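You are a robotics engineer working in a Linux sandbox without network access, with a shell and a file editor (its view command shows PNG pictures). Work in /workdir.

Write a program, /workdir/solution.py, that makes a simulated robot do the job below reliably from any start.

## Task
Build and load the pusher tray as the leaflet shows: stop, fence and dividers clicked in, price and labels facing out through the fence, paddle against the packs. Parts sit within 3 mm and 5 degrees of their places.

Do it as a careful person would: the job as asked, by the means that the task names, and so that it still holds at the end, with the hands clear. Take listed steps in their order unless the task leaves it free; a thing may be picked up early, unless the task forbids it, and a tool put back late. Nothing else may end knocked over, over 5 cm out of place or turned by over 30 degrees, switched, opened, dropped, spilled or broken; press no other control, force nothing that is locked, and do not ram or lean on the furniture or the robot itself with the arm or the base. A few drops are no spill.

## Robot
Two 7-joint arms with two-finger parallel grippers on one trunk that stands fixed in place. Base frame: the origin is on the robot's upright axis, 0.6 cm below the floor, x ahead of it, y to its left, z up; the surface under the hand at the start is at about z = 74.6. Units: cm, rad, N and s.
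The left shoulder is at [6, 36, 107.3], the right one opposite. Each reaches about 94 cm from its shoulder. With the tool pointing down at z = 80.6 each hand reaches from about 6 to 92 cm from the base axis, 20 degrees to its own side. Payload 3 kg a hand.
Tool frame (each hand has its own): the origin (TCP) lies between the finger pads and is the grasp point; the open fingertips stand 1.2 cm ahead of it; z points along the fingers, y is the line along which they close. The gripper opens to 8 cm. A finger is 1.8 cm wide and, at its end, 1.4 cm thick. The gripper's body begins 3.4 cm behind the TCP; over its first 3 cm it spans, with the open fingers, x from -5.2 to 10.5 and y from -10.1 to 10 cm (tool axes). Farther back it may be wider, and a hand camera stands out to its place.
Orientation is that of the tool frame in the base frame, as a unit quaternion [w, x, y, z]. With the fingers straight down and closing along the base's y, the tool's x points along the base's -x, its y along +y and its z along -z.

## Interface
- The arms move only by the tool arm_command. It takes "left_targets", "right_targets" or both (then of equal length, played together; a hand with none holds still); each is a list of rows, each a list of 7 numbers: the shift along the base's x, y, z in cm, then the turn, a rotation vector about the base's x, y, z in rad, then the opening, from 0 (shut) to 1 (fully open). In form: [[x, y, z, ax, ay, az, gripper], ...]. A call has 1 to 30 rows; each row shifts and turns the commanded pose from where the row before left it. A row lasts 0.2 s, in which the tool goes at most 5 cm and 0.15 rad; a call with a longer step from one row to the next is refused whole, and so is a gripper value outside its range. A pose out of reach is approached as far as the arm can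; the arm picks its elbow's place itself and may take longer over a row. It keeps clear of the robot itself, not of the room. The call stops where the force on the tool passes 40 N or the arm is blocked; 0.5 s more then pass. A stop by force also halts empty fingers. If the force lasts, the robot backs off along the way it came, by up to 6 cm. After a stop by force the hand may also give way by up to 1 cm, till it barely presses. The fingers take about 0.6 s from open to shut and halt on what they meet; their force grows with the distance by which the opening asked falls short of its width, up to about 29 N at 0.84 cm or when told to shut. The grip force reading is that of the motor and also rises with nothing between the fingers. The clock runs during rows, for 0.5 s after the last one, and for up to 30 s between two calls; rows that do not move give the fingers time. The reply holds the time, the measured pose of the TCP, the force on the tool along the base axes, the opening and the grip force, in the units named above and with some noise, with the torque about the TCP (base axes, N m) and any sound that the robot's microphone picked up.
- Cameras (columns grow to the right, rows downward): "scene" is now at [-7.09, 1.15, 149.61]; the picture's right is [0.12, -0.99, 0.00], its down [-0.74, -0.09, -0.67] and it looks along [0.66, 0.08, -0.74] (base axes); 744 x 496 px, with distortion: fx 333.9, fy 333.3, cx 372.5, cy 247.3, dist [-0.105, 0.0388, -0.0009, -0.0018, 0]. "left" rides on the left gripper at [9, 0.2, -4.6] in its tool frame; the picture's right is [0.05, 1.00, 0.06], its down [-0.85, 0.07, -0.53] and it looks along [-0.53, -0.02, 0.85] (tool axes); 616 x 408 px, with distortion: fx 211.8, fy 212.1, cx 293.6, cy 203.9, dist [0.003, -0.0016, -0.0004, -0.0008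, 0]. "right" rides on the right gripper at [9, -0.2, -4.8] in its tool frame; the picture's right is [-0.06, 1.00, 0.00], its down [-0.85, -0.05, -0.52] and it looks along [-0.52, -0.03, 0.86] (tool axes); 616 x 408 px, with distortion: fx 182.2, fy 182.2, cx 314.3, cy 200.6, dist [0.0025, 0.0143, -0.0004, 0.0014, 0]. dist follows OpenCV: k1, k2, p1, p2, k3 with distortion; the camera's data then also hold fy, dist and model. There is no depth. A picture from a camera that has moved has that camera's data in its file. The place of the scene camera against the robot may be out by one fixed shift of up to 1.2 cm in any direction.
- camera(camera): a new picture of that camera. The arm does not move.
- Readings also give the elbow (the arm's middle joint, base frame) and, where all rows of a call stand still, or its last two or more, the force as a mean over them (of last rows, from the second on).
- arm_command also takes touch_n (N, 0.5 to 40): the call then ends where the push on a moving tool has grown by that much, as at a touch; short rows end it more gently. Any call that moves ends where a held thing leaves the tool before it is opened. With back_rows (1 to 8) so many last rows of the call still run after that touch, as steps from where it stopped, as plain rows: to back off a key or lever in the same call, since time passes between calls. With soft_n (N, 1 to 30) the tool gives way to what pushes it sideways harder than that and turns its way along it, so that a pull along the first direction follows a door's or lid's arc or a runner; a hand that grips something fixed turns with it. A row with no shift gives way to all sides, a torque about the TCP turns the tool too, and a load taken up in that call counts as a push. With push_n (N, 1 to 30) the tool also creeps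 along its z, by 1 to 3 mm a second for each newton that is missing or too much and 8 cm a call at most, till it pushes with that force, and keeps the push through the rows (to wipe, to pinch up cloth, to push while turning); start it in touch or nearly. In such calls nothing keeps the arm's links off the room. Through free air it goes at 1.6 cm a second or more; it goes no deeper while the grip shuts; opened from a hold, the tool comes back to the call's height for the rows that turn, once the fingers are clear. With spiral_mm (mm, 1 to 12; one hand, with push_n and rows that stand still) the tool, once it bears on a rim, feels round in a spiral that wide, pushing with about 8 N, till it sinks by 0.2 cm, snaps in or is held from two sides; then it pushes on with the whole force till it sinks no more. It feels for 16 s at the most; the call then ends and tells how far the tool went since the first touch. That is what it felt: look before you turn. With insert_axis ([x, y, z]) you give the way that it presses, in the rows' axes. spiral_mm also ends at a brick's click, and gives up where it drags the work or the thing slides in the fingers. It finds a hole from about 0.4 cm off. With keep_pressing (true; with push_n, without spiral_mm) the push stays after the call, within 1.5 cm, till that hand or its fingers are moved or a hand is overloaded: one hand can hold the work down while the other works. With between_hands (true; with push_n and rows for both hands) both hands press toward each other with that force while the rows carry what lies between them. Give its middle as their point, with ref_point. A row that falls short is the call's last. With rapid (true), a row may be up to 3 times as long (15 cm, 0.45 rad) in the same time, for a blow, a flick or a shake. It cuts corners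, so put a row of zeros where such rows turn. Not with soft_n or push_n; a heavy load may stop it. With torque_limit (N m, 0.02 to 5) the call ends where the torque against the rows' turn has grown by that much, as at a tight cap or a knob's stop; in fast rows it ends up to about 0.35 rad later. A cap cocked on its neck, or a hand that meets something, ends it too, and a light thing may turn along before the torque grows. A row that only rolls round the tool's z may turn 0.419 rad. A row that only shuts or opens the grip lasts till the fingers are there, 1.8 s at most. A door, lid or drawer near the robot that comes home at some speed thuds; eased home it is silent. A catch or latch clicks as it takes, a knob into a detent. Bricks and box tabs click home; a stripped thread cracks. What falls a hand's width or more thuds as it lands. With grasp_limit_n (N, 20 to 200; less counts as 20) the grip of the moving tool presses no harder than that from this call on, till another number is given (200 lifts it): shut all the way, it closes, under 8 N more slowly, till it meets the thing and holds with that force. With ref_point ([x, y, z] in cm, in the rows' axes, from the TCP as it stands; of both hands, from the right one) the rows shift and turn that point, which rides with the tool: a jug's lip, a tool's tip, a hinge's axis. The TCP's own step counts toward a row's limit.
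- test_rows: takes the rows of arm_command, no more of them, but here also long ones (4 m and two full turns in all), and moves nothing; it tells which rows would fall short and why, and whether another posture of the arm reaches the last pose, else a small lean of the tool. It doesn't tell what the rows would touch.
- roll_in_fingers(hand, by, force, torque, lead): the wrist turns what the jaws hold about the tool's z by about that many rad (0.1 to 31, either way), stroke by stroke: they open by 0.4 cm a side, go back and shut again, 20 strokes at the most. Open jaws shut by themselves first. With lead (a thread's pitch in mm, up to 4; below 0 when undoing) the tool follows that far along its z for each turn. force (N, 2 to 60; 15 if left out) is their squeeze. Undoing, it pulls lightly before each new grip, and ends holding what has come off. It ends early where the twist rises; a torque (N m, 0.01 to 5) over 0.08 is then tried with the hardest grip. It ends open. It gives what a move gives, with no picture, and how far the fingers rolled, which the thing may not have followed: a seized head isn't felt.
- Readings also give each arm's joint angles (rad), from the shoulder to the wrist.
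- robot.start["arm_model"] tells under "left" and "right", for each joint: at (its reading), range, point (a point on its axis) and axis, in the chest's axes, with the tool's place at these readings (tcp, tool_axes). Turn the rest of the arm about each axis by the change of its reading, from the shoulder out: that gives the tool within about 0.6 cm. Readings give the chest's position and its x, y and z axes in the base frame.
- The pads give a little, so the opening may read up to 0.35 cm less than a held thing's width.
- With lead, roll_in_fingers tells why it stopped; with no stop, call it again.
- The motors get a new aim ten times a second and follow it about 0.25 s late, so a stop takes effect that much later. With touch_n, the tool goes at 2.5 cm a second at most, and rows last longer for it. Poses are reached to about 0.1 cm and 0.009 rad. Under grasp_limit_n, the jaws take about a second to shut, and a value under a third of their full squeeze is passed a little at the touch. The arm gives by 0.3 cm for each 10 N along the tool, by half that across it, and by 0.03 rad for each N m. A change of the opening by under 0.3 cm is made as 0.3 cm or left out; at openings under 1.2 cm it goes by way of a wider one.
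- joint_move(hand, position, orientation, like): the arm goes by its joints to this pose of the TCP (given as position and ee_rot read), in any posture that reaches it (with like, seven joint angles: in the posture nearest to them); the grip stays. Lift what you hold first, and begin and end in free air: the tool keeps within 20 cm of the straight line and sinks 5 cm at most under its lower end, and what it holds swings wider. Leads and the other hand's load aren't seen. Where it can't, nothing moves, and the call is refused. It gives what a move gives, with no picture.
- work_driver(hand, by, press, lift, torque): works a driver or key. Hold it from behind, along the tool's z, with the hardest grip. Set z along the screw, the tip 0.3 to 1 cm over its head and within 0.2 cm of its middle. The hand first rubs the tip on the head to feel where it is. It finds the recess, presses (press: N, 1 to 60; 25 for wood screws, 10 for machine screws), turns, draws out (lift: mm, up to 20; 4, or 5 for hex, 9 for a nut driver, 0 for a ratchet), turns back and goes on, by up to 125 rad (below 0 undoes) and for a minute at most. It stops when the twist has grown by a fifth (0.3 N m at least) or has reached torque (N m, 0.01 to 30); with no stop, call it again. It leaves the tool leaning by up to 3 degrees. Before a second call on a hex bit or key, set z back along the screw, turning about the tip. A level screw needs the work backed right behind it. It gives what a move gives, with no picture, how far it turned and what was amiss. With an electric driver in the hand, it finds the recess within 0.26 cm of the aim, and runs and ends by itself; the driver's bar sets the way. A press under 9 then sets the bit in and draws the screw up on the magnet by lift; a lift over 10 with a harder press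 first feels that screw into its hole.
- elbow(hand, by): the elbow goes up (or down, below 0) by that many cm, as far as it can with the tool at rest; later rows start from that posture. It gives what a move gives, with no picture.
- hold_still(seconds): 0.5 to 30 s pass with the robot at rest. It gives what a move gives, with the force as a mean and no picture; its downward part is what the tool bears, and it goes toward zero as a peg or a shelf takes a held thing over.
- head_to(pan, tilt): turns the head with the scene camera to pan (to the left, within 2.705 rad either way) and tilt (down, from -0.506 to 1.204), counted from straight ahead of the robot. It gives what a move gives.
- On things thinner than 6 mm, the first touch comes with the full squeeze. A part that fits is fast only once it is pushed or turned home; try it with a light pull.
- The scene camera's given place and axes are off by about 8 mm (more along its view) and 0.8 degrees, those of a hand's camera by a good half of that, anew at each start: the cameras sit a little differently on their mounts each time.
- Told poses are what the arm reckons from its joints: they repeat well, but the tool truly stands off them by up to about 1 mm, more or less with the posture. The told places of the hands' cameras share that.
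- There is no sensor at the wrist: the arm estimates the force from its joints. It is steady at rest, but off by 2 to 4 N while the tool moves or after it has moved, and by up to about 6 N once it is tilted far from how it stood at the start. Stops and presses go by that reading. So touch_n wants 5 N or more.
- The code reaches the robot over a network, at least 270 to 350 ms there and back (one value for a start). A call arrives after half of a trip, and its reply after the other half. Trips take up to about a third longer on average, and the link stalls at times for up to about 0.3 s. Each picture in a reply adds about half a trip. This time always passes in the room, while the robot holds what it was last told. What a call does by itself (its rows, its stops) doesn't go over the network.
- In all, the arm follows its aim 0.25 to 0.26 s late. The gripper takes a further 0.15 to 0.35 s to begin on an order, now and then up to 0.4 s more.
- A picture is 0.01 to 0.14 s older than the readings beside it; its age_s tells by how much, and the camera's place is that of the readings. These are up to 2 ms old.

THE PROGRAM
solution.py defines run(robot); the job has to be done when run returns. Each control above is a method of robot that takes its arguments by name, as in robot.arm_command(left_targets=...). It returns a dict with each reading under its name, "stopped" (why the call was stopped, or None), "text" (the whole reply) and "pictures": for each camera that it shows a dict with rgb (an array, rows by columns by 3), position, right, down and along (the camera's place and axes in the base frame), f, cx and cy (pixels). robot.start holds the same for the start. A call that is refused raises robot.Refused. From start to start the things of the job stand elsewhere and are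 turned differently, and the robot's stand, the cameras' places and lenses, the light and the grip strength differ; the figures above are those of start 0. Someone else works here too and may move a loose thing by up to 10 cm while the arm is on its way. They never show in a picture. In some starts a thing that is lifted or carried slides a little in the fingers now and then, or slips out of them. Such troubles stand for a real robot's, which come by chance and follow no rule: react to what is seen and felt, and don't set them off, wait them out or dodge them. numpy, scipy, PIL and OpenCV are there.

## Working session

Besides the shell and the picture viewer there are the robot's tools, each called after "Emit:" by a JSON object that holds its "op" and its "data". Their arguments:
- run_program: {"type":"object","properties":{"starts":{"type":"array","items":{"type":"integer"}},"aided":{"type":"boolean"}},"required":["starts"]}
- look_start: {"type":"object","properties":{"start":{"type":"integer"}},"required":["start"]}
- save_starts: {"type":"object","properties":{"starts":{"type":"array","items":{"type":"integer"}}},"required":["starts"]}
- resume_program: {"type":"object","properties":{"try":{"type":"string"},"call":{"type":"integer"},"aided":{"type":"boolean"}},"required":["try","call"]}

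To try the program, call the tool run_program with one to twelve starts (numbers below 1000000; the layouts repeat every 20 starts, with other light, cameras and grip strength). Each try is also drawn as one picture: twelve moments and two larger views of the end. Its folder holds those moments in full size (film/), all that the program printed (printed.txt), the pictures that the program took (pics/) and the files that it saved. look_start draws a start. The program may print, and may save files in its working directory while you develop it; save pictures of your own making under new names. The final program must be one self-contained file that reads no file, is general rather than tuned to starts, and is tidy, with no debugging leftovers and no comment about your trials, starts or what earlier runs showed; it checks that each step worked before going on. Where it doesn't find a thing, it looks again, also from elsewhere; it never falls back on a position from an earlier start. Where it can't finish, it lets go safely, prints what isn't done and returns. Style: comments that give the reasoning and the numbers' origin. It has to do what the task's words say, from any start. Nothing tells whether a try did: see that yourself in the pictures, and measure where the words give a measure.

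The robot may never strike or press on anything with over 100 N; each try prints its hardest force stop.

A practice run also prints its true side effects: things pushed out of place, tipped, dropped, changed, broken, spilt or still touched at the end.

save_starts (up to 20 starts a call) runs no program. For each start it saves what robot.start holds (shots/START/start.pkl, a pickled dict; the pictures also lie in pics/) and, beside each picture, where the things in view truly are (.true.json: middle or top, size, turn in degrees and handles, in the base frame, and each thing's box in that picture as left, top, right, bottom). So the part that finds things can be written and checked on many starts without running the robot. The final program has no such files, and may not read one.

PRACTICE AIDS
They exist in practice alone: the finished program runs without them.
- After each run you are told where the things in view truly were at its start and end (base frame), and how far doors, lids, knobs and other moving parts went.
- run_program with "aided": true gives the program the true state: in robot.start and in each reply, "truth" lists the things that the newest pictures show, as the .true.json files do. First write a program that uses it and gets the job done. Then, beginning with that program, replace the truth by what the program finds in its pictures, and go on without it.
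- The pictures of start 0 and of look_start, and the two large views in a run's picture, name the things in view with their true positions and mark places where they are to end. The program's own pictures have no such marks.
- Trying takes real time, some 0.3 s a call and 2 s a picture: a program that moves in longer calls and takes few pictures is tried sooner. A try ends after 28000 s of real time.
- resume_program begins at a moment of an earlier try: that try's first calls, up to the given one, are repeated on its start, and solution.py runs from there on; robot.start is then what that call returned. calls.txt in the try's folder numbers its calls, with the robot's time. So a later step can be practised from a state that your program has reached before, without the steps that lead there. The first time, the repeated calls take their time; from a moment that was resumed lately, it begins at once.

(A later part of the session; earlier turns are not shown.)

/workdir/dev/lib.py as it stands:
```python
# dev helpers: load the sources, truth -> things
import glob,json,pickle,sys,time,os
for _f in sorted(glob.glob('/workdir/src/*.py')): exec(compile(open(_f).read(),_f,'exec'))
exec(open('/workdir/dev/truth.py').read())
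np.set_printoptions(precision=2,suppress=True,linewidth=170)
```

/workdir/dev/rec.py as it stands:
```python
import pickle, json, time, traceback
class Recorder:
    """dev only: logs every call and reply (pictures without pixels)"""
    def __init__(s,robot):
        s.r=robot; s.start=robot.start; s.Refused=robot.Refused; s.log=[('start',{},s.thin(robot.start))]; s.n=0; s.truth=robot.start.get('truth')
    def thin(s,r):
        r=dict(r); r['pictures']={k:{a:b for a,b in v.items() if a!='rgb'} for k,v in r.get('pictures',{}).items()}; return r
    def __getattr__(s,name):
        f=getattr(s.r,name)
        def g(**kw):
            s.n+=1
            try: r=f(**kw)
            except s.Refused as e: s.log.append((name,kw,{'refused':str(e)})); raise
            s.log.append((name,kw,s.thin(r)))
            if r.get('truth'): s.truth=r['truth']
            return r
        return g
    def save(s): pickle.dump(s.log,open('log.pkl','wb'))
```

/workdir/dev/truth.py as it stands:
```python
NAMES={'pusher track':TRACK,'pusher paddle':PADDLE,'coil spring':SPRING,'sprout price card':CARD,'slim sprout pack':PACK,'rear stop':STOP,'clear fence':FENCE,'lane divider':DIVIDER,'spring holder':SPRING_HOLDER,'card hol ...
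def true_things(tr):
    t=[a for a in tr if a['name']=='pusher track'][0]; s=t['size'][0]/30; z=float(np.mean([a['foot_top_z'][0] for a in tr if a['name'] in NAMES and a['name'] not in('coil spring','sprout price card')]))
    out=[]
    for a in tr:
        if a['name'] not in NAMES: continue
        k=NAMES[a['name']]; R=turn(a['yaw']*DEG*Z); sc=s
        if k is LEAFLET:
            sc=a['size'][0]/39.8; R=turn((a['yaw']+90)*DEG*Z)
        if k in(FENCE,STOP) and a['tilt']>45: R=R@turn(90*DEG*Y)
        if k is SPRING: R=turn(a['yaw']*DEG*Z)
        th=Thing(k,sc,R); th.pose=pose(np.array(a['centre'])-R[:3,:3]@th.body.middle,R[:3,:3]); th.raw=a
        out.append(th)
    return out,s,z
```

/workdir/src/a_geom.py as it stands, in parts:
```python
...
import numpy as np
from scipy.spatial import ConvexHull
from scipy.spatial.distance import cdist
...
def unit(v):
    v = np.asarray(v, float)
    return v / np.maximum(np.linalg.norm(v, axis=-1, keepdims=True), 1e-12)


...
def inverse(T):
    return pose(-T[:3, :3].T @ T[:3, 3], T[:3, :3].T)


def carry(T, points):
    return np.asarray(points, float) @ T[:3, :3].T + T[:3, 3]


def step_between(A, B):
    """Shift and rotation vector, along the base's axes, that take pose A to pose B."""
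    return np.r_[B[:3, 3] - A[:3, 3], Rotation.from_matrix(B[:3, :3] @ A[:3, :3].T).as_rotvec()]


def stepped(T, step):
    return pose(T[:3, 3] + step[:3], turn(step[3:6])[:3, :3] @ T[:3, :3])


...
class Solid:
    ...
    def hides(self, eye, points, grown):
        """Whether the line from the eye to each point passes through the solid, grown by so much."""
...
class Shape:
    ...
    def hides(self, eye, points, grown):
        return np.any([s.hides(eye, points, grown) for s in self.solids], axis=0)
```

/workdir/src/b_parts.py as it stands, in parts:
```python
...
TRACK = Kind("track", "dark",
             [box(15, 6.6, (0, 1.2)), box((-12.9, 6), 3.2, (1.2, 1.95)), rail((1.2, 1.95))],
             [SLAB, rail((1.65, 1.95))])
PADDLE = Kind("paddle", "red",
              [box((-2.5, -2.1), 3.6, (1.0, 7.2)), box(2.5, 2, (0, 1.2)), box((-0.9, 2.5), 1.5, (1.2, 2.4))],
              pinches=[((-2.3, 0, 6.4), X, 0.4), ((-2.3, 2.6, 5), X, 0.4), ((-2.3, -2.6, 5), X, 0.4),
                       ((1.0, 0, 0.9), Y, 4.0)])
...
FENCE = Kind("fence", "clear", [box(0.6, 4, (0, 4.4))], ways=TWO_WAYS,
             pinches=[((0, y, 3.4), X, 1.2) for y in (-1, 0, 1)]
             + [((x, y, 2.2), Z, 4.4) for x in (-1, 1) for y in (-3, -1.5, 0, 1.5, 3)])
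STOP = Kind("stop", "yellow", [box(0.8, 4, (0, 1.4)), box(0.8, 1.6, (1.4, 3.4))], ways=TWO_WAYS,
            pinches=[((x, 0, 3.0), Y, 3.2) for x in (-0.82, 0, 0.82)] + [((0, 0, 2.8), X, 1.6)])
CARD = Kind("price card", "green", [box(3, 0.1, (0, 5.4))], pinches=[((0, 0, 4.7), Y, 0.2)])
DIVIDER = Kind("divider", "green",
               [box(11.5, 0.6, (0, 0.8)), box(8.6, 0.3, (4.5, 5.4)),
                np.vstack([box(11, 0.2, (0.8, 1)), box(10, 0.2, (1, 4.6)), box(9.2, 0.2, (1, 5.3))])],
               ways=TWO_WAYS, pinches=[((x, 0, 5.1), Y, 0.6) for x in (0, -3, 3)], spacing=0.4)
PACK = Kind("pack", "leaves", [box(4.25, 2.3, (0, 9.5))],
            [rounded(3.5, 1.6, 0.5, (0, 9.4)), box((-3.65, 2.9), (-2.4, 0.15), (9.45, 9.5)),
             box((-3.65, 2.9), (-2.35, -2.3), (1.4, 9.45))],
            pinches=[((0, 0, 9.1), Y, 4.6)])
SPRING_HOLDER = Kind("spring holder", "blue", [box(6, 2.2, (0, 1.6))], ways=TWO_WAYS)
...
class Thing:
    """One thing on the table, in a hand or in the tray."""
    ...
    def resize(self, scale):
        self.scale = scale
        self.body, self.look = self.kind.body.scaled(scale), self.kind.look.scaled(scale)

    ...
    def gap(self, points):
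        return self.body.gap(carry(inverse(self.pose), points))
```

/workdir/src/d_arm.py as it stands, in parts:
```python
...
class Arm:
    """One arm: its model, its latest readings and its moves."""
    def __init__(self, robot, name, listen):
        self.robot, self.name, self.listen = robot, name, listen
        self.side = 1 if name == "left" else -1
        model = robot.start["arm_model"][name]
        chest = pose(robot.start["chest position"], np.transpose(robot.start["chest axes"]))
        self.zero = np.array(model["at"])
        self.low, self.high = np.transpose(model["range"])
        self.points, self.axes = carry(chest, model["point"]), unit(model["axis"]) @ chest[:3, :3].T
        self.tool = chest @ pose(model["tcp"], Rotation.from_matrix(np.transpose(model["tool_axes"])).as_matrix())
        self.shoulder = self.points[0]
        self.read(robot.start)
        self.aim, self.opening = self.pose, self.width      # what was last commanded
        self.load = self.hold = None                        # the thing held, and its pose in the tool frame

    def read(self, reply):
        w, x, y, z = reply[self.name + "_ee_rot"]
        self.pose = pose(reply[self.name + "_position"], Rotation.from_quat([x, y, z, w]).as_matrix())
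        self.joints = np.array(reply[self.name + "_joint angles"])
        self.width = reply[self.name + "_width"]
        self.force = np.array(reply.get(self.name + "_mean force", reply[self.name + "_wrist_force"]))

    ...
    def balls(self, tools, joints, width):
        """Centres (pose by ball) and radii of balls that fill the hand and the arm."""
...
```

View /workdir/tmp/m.png

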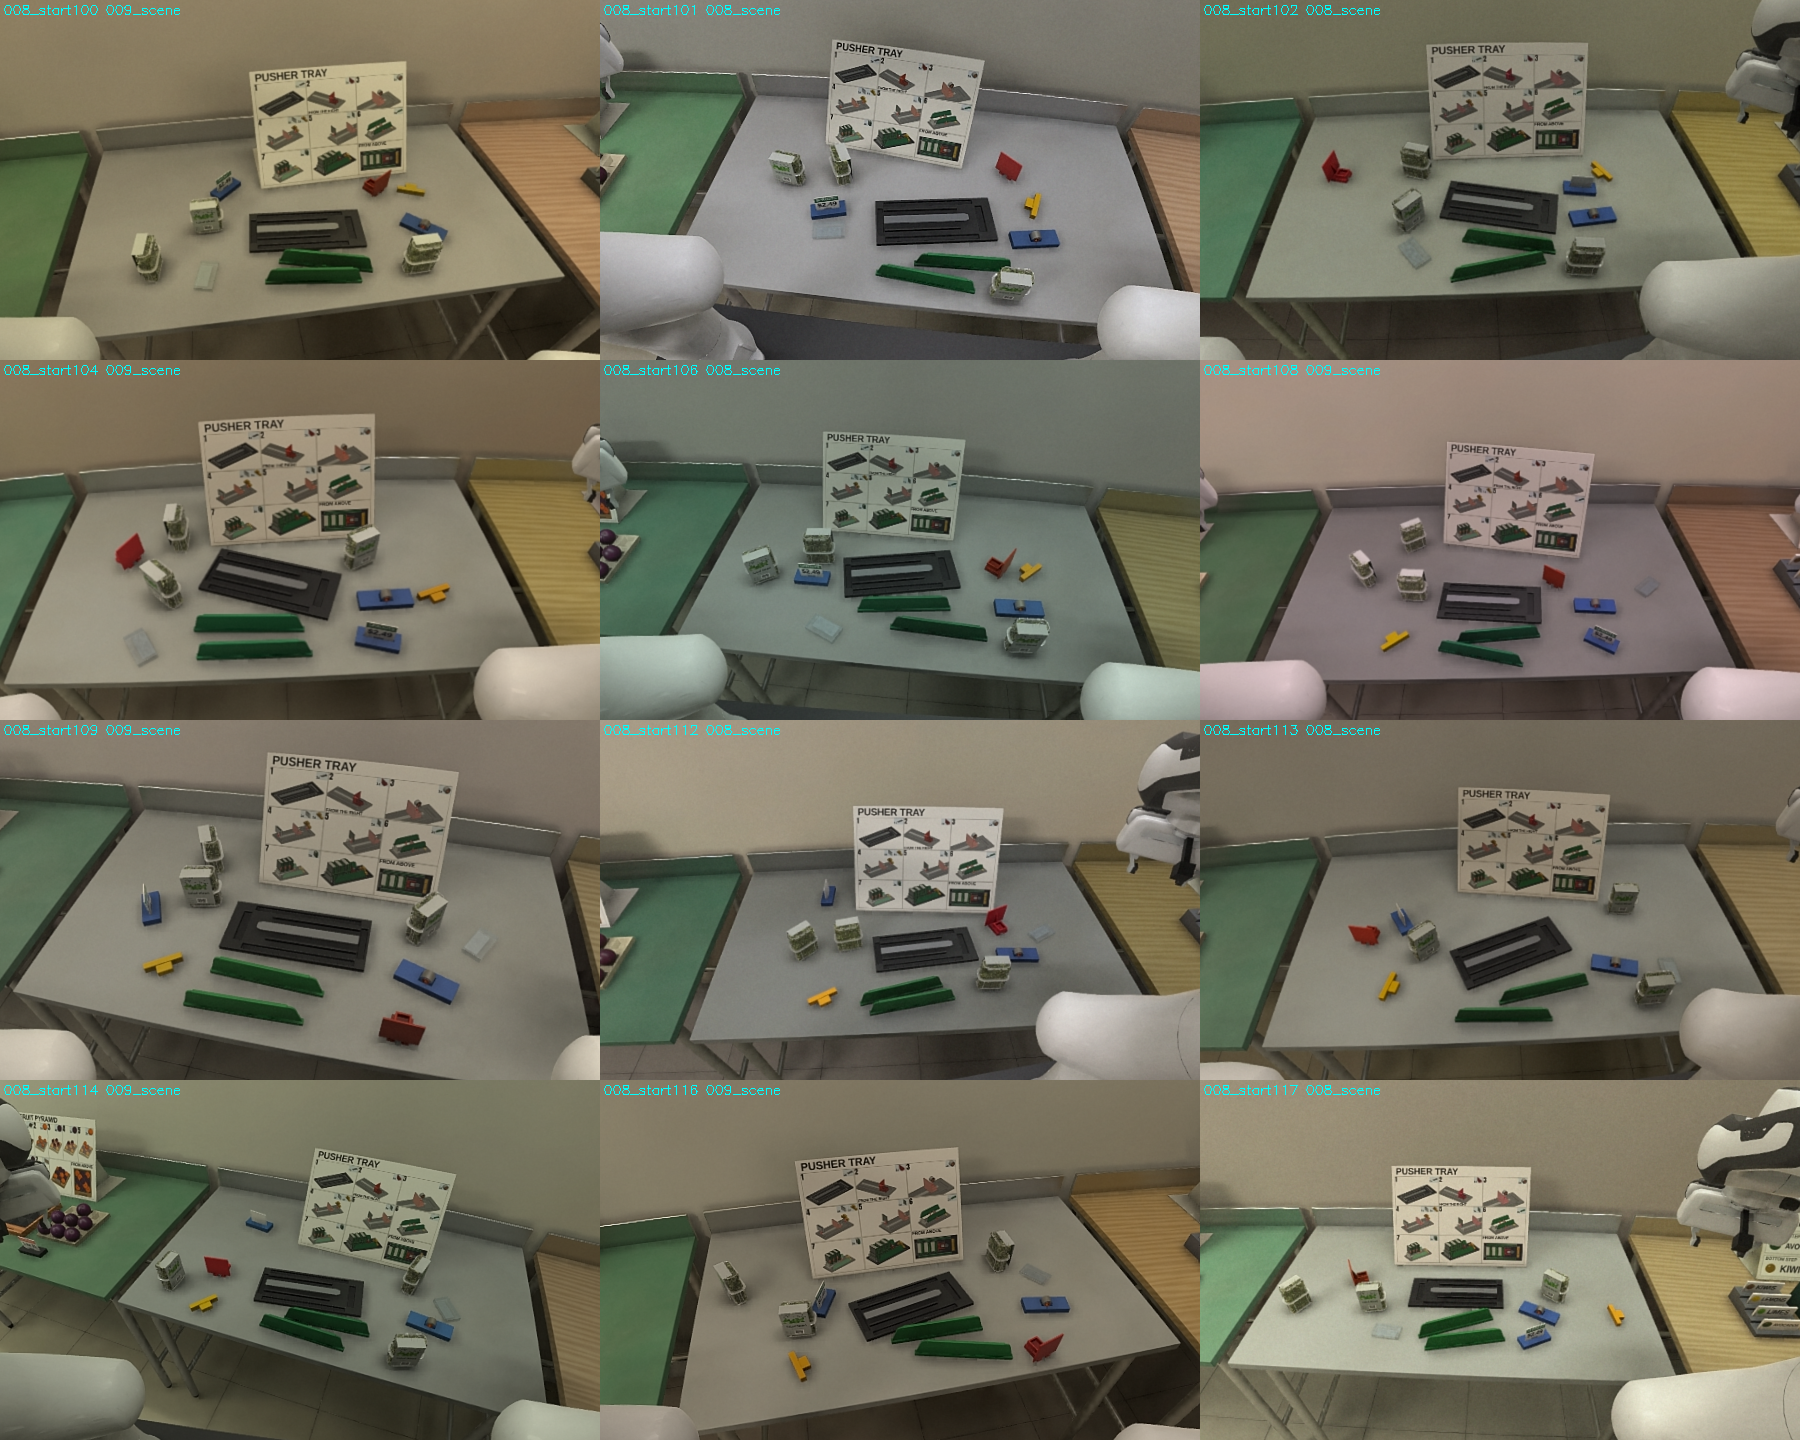

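```bash
cd /workdir
cat > src/c_vision.py <<'EOF'
# ---------------------------------------------------------------------------------------------
# Seeing. A thing is first found by its colour and outline, then measured by its edges.
# ---------------------------------------------------------------------------------------------


def ramp(value, none, full):
    return np.clip((value - none) / (full - none), 0, 1)


def likeness(colour, rgb):
    """How much, from 0 to 1, each pixel looks like that colour, where the table is (1, 1, 1)."""
    r, g, b = np.moveaxis(np.log(np.maximum(rgb, 0) + 0.04), -1, 0)
    tests = {
        "red": lambda: [ramp(r - g, 0.35, 0.6), ramp(g - b, 0.7, 0.45)],
        "yellow": lambda: [ramp(g - b, 0.4, 0.7), ramp(r - g, 0.0, 0.1)],
        "green": lambda: [ramp(g - r, 0.2, 0.45), ramp(g - b, -0.05, 0.1)],
        "blue": lambda: [ramp(b - r, 0.25, 0.5), ramp(b - g, 0.05, 0.2)],
        "dark": lambda: [ramp(np.maximum(np.maximum(r, g), b), -0.35, -0.55), ramp(g - r, 0.45, 0.2)],
        "leaves": lambda: [ramp(g - b, 0.06, 0.2), ramp(r - b, 0.02, 0.12), ramp(r - g, 0.15, 0.05)],
        "clear": lambda: [ramp(b - r, 0.025, 0.06), ramp(b - r, 0.35, 0.25), ramp(g, -0.7, -0.45)],
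        "paper": lambda: [ramp(g, 0.0, 0.15)],
    }
    return np.min(tests[colour](), axis=0).astype(np.float32)


def sample(image, pixels, how=cv2.INTER_LINEAR):
    """Values of an image at pixels given in an array of any shape; zero outside the image."""
    pixels = np.asarray(pixels, np.float32)
    values = cv2.remap(image, pixels.reshape(len(pixels), -1, 2), None, how)
    return values.reshape(pixels.shape[:-1] + image.shape[2:])


class Camera:
    """A lens, and how its true pose differs from the told one."""

    def __init__(self, name, picture):
        self.name, self.error = name, np.eye(4)
        self.size = np.array(picture["rgb"].shape[1::-1])
        self.focal = np.array([picture["f"], picture.get("fy", picture["f"])])
        self.centre = np.array([picture["cx"], picture["cy"]])
        self.distortion = np.array(picture.get("dist", np.zeros(5)), float)
        # The ray through every fourth pixel.
        pixels = np.stack(np.meshgrid(*[np.arange(1.5, n, 4) for n in self.size]), axis=-1)
        flat = cv2.undistortPointsIter(((pixels - self.centre) / self.focal).reshape(-1, 1, 2), np.eye(3),
                                       self.distortion, None, None, (cv2.TERM_CRITERIA_COUNT, 30, 0))
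        self.rays = unit(np.dstack([flat.reshape(pixels.shape), np.ones(pixels.shape[:2])]))
        self.widest = (flat ** 2).sum(axis=-1).max()

    def project(self, points):
        x, y = np.moveaxis(points[..., :2] / np.maximum(points[..., 2:], 1e-2), -1, 0)
        k1, k2, p1, p2, k3 = self.distortion
        r = np.minimum(x * x + y * y, self.widest)      # beyond the corners the polynomial folds back
        gain = 1 + r * (k1 + r * (k2 + r * k3)) + 2 * np.clip(p1 * y + p2 * x, -0.1, 0.1)
        return np.stack([x * gain + p2 * r, y * gain + p1 * r], axis=-1) * self.focal + self.centre


def told_pose(picture):
    axes = np.transpose([picture["right"], picture["down"], picture["along"]])
    return pose(picture["position"], Rotation.from_matrix(axes).as_matrix())


class View:
    """A picture, balanced to the table's grey, with the robot's own parts masked."""

    def __init__(self, camera, picture, balls, table_points):
        self.camera, self.told = camera, told_pose(picture)
        self.error = np.eye(4)      # of this one picture's pose, on top of the camera's
        rays = camera.rays @ self.pose[:3, :3].T
        covered = np.zeros(rays.shape[:2], bool)
        for centres, radii in balls:
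            towards = centres - self.pose[:3, 3]
            tangent = (towards ** 2).sum(axis=1) - (radii + 0.35) ** 2
            shows = (tangent > 0) & (towards @ self.pose[:3, 2] > 2.5)
            covered |= (rays @ towards[shows].T > np.sqrt(tangent[shows])).any(axis=2)
        self.free = cv2.resize(np.float32(~covered), tuple(camera.size))
        self.free[:3] = self.free[-3:] = self.free[:, :3] = self.free[:, -3:] = 0
        rgb = cv2.GaussianBlur(np.float32(picture["rgb"]), (0, 0), 0.6)
        shown = table_points[self.sees(table_points)]
        greys = sample(rgb, self.project(shown)) if len(shown) > 50 else rgb[::8, ::8].reshape(-1, 3)
        light = greys.mean(axis=1, keepdims=True) + 1
        lit = light[:, 0] >= 0.7 * np.percentile(light, 70)
        self.rgb = rgb / (np.median(greys[lit] / light[lit], axis=0) * np.median(light[lit]))
        self.maps = {}

    @property
    def pose(self):
        return self.told @ self.camera.error @ self.error

    @property
    def eye(self):
        return self.pose[:3, 3]

    def project(self, points):
        return self.camera.project(carry(inverse(self.pose), points))

    def sees(self, points, things=()):
        """Which of the points lie in the picture, hidden neither by the robot nor by these things."""
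        seen = sample(self.free, self.project(points)) > 0.9
        for thing in things:
            towards = thing.middle - self.eye
            beside = np.linalg.norm(np.cross(unit(points - self.eye), towards), axis=-1)
            near = seen & (beside < thing.body.radius + 0.5)
            if near.any():
                back = inverse(thing.pose)
                seen[near] = ~thing.body.hides(carry(back, self.eye), carry(back, points[near]), 0.15)
        return seen

    def map_of(self, colour):
        if colour not in self.maps:
            self.maps[colour] = likeness(colour, cv2.GaussianBlur(self.rgb, (0, 0), 1.2))
        return self.maps[colour]

    def outline(self, things):
        """1 where the things lie in the picture, else 0."""
        mask = np.zeros_like(self.free)
        for thing in things:
            for solid in thing.look.solids:
                # The lens bends long edges, so points along them are taken with the corners.
                points = np.vstack([solid.corners, thing.look.points[abs(solid.gap(thing.look.points)) < 1e-3]])
                fill(mask, self.project(carry(thing.pose, points)), 1)
        return mask


def fill(image, pixels, value):
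    hull = cv2.convexHull(np.int32(np.round(np.clip(pixels, -3000, 3000) * 16)))
    cv2.fillConvexPoly(image, hull, value, cv2.LINE_8, 4)


class Edges:
    """The edges of a thing that a view should show, and where it does show them."""

    def __init__(self, view, thing, others, reach):
        look, eye = thing.look, carry(inverse(thing.pose), view.eye)
        points = carry(thing.pose, look.points)
        facing = (np.einsum("nfk,nk->nf", look.faces, eye - look.points) > 0).sum(axis=1)
        shows = (facing > 0) & ~look.hides(eye, look.points, -0.01)
        shows &= view.sees(points, [t for t in others if t is not thing])
        self.points = points = points[shows]
        self.miss = self.weight = np.zeros(0)
        if len(points) < 2:
            return
        pixels = view.project(points)
        along = unit(view.project(points + 0.01 * look.along[shows] @ thing.pose[:3, :3].T) - pixels)
        outward = view.project(points + 0.01 * look.faces[shows].sum(axis=1) @ thing.pose[:3, :3].T) - pixels
        across = along[:, ::-1] * [-1, 1]
        across *= np.where((across * outward).sum(axis=1, keepdims=True) < 0, -1, 1)
        contour = facing[shows] == 1
        outer = contour & (sample(view.outline([thing]), pixels + 3 * across) < 0.5)
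        # Inner edges are easily mistaken: take them only from close by, and not hard by another.
        number = look.edge[shows]
        crowded = ((cdist(pixels, pixels) < 3) & (number[:, None] != number)).any(axis=1)
        used = outer | (reach <= 4) & (contour | ~crowded)

        steps = np.arange(-reach - 2.5, reach + 2.6, 0.5)
        strip = (pixels[:, None, None] + across[:, None, None] * steps[:, None, None]
                 + along[:, None, None] * np.arange(-3, 3.1, 1.5)[:, None])
        profile = sample(view.rgb, strip, cv2.INTER_CUBIC).mean(axis=2)
        slope = np.linalg.norm(profile[:, 5:-3] - profile[:, 3:-5], axis=2)
        before, peak, after = slope[:, :-2], slope[:, 1:-1], slope[:, 2:]
        trust = (peak >= before) * (peak > after) * (sample(view.free, strip[:, 5:-5, 2]) > 0.9) * 1.0
        if thing.kind.colour in PLAIN_COLOURS:
            like = likeness(thing.kind.colour, profile)
            trust[outer] *= ramp(like[:, :-10] - like[:, 10:], 0.1, 0.5)[outer]
        steps = steps[5:-5]
        best = np.arange(len(points)), (trust * np.sqrt(peak) * np.exp(-(steps / reach) ** 2)).argmax(axis=1)
        curve = np.minimum(before[best] - 2 * peak[best] + after[best], -1e-9)
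        self.miss = (steps[best[1]] + 0.25 * (before[best] - after[best]) / curve)[used]
        self.weight = (trust[best] * ramp(peak[best], 0.01, 0.06))[used]
        self.points = points[used]
        # How many pixels each point moves across its edge for a shift of 1 cm along x, y and z.
        self.lever = np.transpose([((view.project(points + 0.01 * axis) - pixels) * across).sum(axis=1) * 100
                                   for axis in (X, Y, Z)])[used]

    def effect(self, pivot):
        """The same for a shift, a turn about the pivot and a growth from it."""
        arm = self.points - pivot
        return np.c_[self.lever, np.cross(arm, self.lever), (arm * self.lever).sum(axis=1)]


PLAIN_COLOURS = ("red", "yellow", "green", "blue", "dark")


def spread(shifts, turns, growth=0.0, frame=np.eye(4)):
    """How far a pose may be off: shifts along, and turns about, a frame's axes."""
    return block_diag(frame[:3, :3] * shifts, frame[:3, :3] * turns, growth)


ON_TABLE = spread((1, 1, 0.03), (0.003, 0.003, 0.3))
CAMERA_SPREAD = np.array([0.5, 0.5, 0.8, 0.01, 0.01, 0.01])     # as the robot's description gives them
VIEW_SPREAD = np.array([0.03, 0.03, 0.03, 0.001, 0.001, 0.001])


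def fit(spreads, views, others=(), reaches=(7, 4, 3, 2, 2), cameras=()):
    """Move the things (the keys of spreads) till their edges lie on those in the views.

    The pose of each view may give a little, and so may the mounts of the cameras named. Each round
    seeks edges within so many pixels as reaches says. Each thing is left with its support, the
    share of its edges that were found, and its doubt, the covariance of its pose.
    """
    things = list(spreads)
    slots, size = {}, 0
    for owner in [*things, *views, *cameras]:
        slots[owner] = slice(size, size + (spreads[owner].shape[1] if owner in spreads else 6))
        size = slots[owner].stop
    for view in views:
        view.error = np.eye(4)
    total = np.zeros(size)
    for reach in reaches:
        found = {(v, t): Edges(v, t, [*others, *things], reach) for v in views for t in things}
        rows = [np.zeros((0, size))]
        for (view, thing), edges in found.items():
            rows.append(np.zeros((len(edges.miss), size)))
            if len(edges.miss):
                rows[-1][:, slots[thing]] = edges.effect(thing.pose[:3, 3]) @ spreads[thing]
                of_eye = -edges.effect(view.eye) @ spread(1, 1, frame=view.pose)[:, :6]
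                rows[-1][:, slots[view]] = of_eye * VIEW_SPREAD
                if view.camera in cameras:
                    rows[-1][:, slots[view.camera]] = of_eye * CAMERA_SPREAD
        J = np.vstack(rows)
        miss = np.concatenate([edges.miss for edges in found.values()])
        weight = np.concatenate([edges.weight for edges in found.values()]) * (2 / reach) ** 2
        step = np.zeros(size)
        for tolerance in reach * np.array([0.8, 0.6, 0.45, 0.35, 0.3, 0.3, 0.3]):
            weighted = J.T * (weight / (1 + ((miss - J @ step) / tolerance) ** 2) ** 2)
            doubt = np.linalg.inv(weighted @ J + np.eye(size))
            step = doubt @ (weighted @ miss - total)
        total += step
        for thing in things:
            change = spreads[thing] @ step[slots[thing]]
            thing.pose = stepped(thing.pose, change)
            if change[6]:
                thing.resize(thing.scale * (1 + change[6]))
        for owner in [*views, *cameras]:
            change = step[slots[owner]] * (VIEW_SPREAD if owner in views else CAMERA_SPREAD)
            owner.error = owner.error @ stepped(np.eye(4), change)
    owners = np.repeat([things.index(t) for _, t in found], [len(edges.miss) for edges in found.values()])
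    hits = weight / (2 / reach) ** 2 * np.exp(-((miss - J @ step) / 0.8) ** 2)
    for number, thing in enumerate(things):
        thing.support = hits[owners == number].sum() / ((owners == number).sum() + 10)
        thing.doubt = spreads[thing] @ doubt[slots[thing], slots[thing]] @ spreads[thing].T
EOF
sed -i 's/^from scipy.spatial import ConvexHull$/from scipy.linalg import block_diag\nfrom scipy.spatial import ConvexHull/' src/a_geom.py
sed -i 's/CARD = Kind("price card", "green"/CARD = Kind("price card", "print"/' src/b_parts.py
cat >> dev/lib.py <<'EOF'
def load_run(d):
    """-> arms, cams, views (each with .call,.state), log"""
    log=pickle.load(open(d+'/log.pkl','rb'))
    class R: start=log[0][2]
    arms=[Arm(R,n,None) for n in('left','right')]
    files=[f for f in sorted(glob.glob(d+'/pics/*.png'),key=lambda f:int(os.path.basename(f).split('_')[0])) if not os.path.basename(f).startswith('000')]
    pts=np.array([(x,y,74.2) for x in range(40,86,2) for y in range(-44,45,2)],float)
    cams={}; views=[]
    for i,(name,kw,r) in enumerate(log):
        if 'left_position' in r: [a.read(r) for a in arms]
        if name=='camera':
            c=kw['camera']; f=files.pop(0); p=dict(r['pictures'][c],rgb=cv2.imread(f)[...,::-1])
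            if c not in cams: cams[c]=Camera(c,p)
            v=View(cams[c],p,[(b[0][0],b[1]) for b in(a.balls(a.pose,a.joints,a.width) for a in arms)],pts); v.f=f; v.call=i; v.truth=r.get('truth'); v.tools=[a.pose for a in arms]; views.append(v)
    return arms,cams,views,log
def layout(n):
    T={}
    for f in glob.glob(f'/workdir/shots/{n%20}/pics/*.true.json'):
        for a in json.load(open(f))['things']: T[(a['name'],tuple(a['centre']))]=a
    return true_things(list(T.values()))
def crop(v,things,size=300,pad=14,gam=.7,dots=True):
    P=np.vstack([carry(t.pose,t.look.points[~t.look.hides(carry(inverse(t.pose),v.eye),t.look.points,-.01)]) for t in things]); u=v.project(P)
    u0=v.project(carry(things[0].pose,things[0].body.corners)); u0=np.clip(u0,0,v.camera.size)
    m=(u0.min(0)+u0.max(0))/2; k=size/((u0.max(0)-u0.min(0)).max()+2*pad)*(1 if v.camera.name=='scene' else -1)
    im=cv2.warpAffine(v.rgb[...,::-1],np.array([[k,0,size/2-k*m[0]],[0,k,size/2-k*m[1]]]),(size,size),flags=cv2.INTER_CUBIC); im=(255*np.clip(im*.6,0,1)**gam).astype(np.uint8)
    if dots:
        for q in u: cv2.circle(im,tuple(np.round(np.clip(size/2+(q-m)*k,-9,999)).astype(int).tolist()),1 if size>350 else 0,(255,0,255),-1)
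    return im
def sheet(ims,c,out='/workdir/tmp/m.png'):
    ims=list(ims)
    while len(ims)%c: ims.append(ims[0]*0)
    cv2.imwrite(out,np.vstack([np.hstack(ims[i:i+c]) for i in range(0,len(ims),c)]))
SURVEYS=sorted(glob.glob('/workdir/runs/00[78]_*'))
def start_of(d): return int(d.rstrip('/').split('start')[-1])
EOF
cat > tmp/t2.py <<'EOF'
exec(open('/workdir/dev/lib.py').read())
rng=np.random.default_rng(0); cal={}
for d in SURVEYS:
    t0=time.time(); arms,cams,views,log=load_run(d); things,s,z=layout(start_of(d)); t1=time.time()
    tt=[t for t in things if t.kind is TRACK][0]
    tr=Thing(TRACK,1.0,stepped(tt.pose,np.r_[rng.normal(0,1,2),74.2-z,0,0,rng.normal(0,.03)]))
    hv=views[1:]
    fit({tr:spread((3,3,1.5),(.001,.001,.1),.07)},hv,reaches=(24,16,10,6,4,3,2,2),cameras=[cams['left'],cams['right']])
    print(d[-8:],step_between(tt.pose,tr.pose)*[1,1,1,57,57,57],round((tr.scale-s)*30,2),round(tr.support,2),cams['left'].error[:3,3],cams['right'].error[:3,3],np.sqrt(np.diag(tr.doubt))[:3],round(t1-t0,1),round(time.time()-t1,1))
    cal[d]=({c:cams[c].error for c in cams},tr.pose,tr.scale)
pickle.dump(cal,open('tmp/cal.pkl','wb'))
EOF
export OMP_NUM_THREADS=1; python tmp/t2.py
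```

```text
7_start3 [-0.    0.09  0.09  0.02  0.07 -0.08] -0.09 0.92 [ 0.18  0.04 -0.03] [-0.43  0.52 -0.14] [0.02 0.02 0.08] 0.3 1.7
7_start7 [-0.    0.08 -0.    0.03  0.11 -0.16] -0.04 0.88 [ 0.17 -0.08 -0.09] [ 0.11  0.16 -0.52] [0.02 0.02 0.06] 0.3 1.8
start100 [ 0.04 -0.04 -0.05  0.    0.08  0.35] -0.1 0.9 [ 0.74 -0.76  0.44] [-0.44  0.49  0.45] [0.02 0.02 0.06] 0.3 1.7
start101 [ 0.    0.04 -0.03 -0.01  0.15  0.18] -0.03 0.89 [0.06 0.01 0.43] [ 0.22 -0.26 -1.02] [0.02 0.02 0.07] 0.3 1.6
start102 [ 0.08  0.02 -0.09  0.02  0.09  0.21] -0.08 0.89 [0.18 0.17 0.09] [ 0.05  0.4  -1.88] [0.02 0.02 0.07] 0.3 1.7
start104 [ 0.    0.02 -0.02  0.02  0.09 -0.21] -0.02 0.92 [ 0.07 -0.05 -0.27] [0.09 0.38 0.21] [0.02 0.02 0.06] 0.3 1.6
start106 [-0.04  0.06 -0.05  0.    0.14  0.43] -0.03 0.87 [-0.12 -0.22  0.01] [-0.12 -0.02 -0.2 ] [0.02 0.02 0.06] 0.3 1.6
start108 [-0.04  0.06 -0.12 -0.02  0.15  0.33] -0.13 0.81 [ 0.36  0.24 -1.27] [ 0.15 -0.05 -0.42] [0.02 0.02 0.06] 0.3 1.6
start109 [ 0.02 -0.1  -0.01  0.01  0.06 -0.37] -0.07 0.91 [-0.47  0.08 -0.29] [-0.16  0.33 -0.43] [0.02 0.02 0.06] 0.3 1.6
start112 [-0.03 -0.05 -0.01 -0.04  0.13 -0.04] -0.08 0.88 [-0.12 -0.36  0.13] [0.15 0.08 1.12] [0.02 0.02 0.06] 0.3 1.6
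start113 [ 0.02 -0.01 -0.08 -0.06  0.1   0.13] -0.11 0.89 [-0.07 -0.05  0.28] [0.06 0.17 0.51] [0.02 0.02 0.06] 0.3 1.6
start114 [ 0.03 -0.08 -0.05 -0.02  0.16 -0.08] -0.1 0.89 [ 0.16 -0.21  0.35] [-0.18 -0.12 -0.44] [0.02 0.02 0.06] 0.3 1.6
start116 [ 0.01  0.    0.01 -0.03  0.1  -0.44] -0.05 0.89 [-0.17  0.1  -0.17] [-0.06 -0.04 -0.39] [0.02 0.02 0.06] 0.3 1.6
start117 [-0.01 -0.08 -0.13  0.01  0.09  0.27] 0.02 0.91 [ 0.21  0.02 -0.68] [0.1  0.12 0.76] [0.02 0.02 0.08] 0.3 1.7
```

```bash
cd /workdir && cat >> dev/lib.py <<'EOF'
def calibrated(d):
    arms,cams,views,log=load_run(d); e,p,s=pickle.load(open('/workdir/tmp/cal.pkl','rb'))[d]
    for c in cams: cams[c].error=e[c]
    return views,Thing(TRACK,s,p)
EOF
cat > tmp/t3.py <<'EOF'
exec(open('/workdir/dev/lib.py').read())
ims=[]
for d in SURVEYS:
    views,tr=calibrated(d); things,s,z=layout(start_of(d))
    f=[t for t in things if t.kind is FENCE][0]
    vs=[v for v in views[1:] if v.sees(carry(f.pose,f.body.corners),[t for t in things if t is not f]).all()]
    vs.sort(key=lambda v:-unit(v.eye-f.middle)[2])
    for v in (vs[0],vs[min(2,len(vs)-1)]):
        a=crop(v,[f],200,pad=25,dots=False); keep=v.rgb
        l=np.log(cv2.GaussianBlur(keep,(0,0),1.2)+.04); v.rgb=np.dstack([(.3+(l[...,2]-l[...,0])*8)]*3)
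        ims+=[a,crop(v,[f],200,pad=25,dots=False,gam=1)]; v.rgb=keep
        c=np.median(sample(l,v.project(carry(f.pose,np.mgrid[0:1,-2.5:2.6:.5,1.8:4:.4].reshape(3,-1).T))),0); print(round(c[2]-c[0],3),round(c[1]-c[0],3),round(c[1],2),end=' | ')
    print(len(vs))
sheet(ims,8)
EOF
export OMP_NUM_THREADS=1; python tmp/t3.py
```

```text
0.09 0.062 0.09 | 0.077 0.055 0.04 | 8
0.103 0.045 0.08 | 0.104 0.048 0.02 | 3
0.071 0.062 0.03 | 0.07 0.058 0.02 | 8
0.066 0.033 0.35 | 0.069 0.051 0.01 | 9
0.121 0.041 0.03 | 0.113 0.043 -0.05 | 9
0.097 0.041 0.0 | 0.1 0.036 0.04 | 8
0.053 0.017 0.28 | 0.101 0.051 0.14 | 7
0.057 0.039 0.08 | 0.048 0.029 -0.04 | 4
0.043 0.008 0.59 | 0.077 0.036 0.15 | 5
0.075 0.021 0.48 | 0.101 0.053 0.07 | 4
0.065 0.036 0.1 | 0.06 0.029 -0.1 | 5
0.054 0.016 0.39 | 0.082 0.043 0.03 | 5
0.096 0.039 0.1 | 0.107 0.043 0.07 | 5
0.078 0.037 -0.01 | 0.108 0.018 0.42 | 8
```

View /workdir/tmp/m.png

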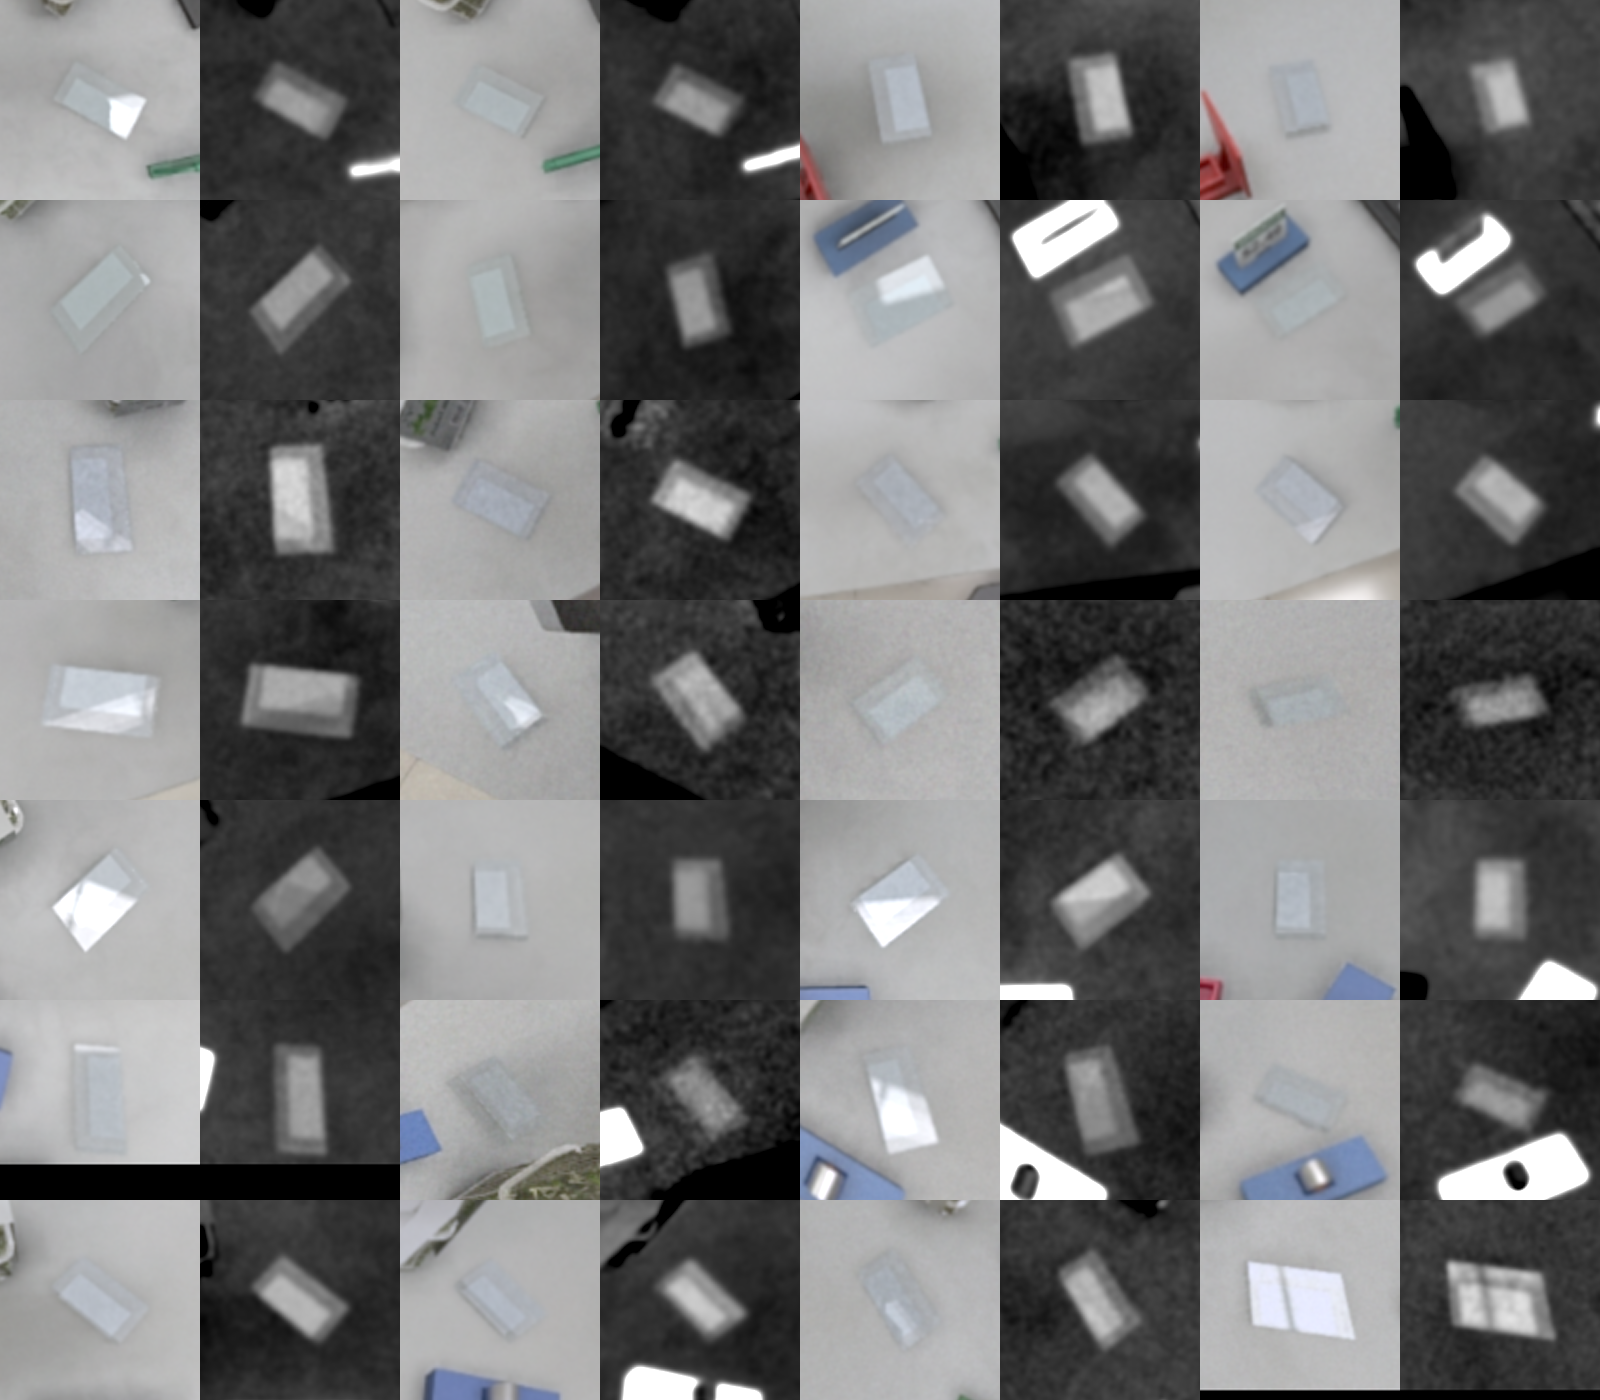

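```bash
cd /workdir && cat > tmp/t3.py <<'EOF'
exec(open('/workdir/dev/lib.py').read())
ims=[]; rng=np.random.default_rng(1)
for d in SURVEYS[:12]:
    views,tr=calibrated(d); things,s,z=layout(start_of(d))
    f=[t for t in things if t.kind is PACK][rng.integers(3)]
    vs=[v for v in views[1:] if v.sees(carry(f.pose,f.body.corners),[t for t in things if t is not f]).all()]
    vs.sort(key=lambda v:np.linalg.norm(v.eye-f.middle))
    v=vs[rng.integers(2)]
    a=crop(v,[f],300,pad=10); keep=v.rgb
    v.rgb=np.dstack([v.map_of('leaves')*1.6]*3)
    ims+=[a,crop(v,[f],300,pad=10,dots=False,gam=1)]; v.rgb=keep
    out=''
    for k in(PADDLE,STOP,DIVIDER,SPRING_HOLDER,TRACK):
        t=[t for t in things if t.kind is k][0]; px=[]
        for v in views[1:]:
            m=cv2.erode(v.outline([t]),np.ones((5,5)))*(1-v.outline([o for o in things if o is not t]))*v.free
            px.append(v.rgb[m>.9])
        px=np.vstack(px); l=np.log(px+.04); out+=' %s %.2f rg%s gb%s'%(k.colour,likeness(k.colour,px).mean(),np.percentile(l[:,0]-l[:,1],[10,90]),np.percentile(l[:,1]-l[:,2],[10,90])) if k is not TRACK else ' dark %s'%np.percentile(l.max(1),[50,80,95])
    print(out)
sheet(ims,6)
EOF
export OMP_NUM_THREADS=1; python tmp/t3.py
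```

```text
 red 0.99 rg[0.94 1.49] gb[-0.18 -0.06] yellow 0.99 rg[0.15 0.2 ] gb[0.79 1.57] green 0.95 rg[-0.77 -0.43] gb[0.21 0.34] blue 0.98 rg[-0.23 -0.16] gb[-0.41 -0.34] dark [-1.06 -0.8  -0.25]Traceback (most recent call last):
  File "/workdir/tmp/t3.py", line 8, in <module>
    v=vs[rng.integers(2)]
      ~~^^^^^^^^^^^^^^^^^
IndexError: list index out of range
```

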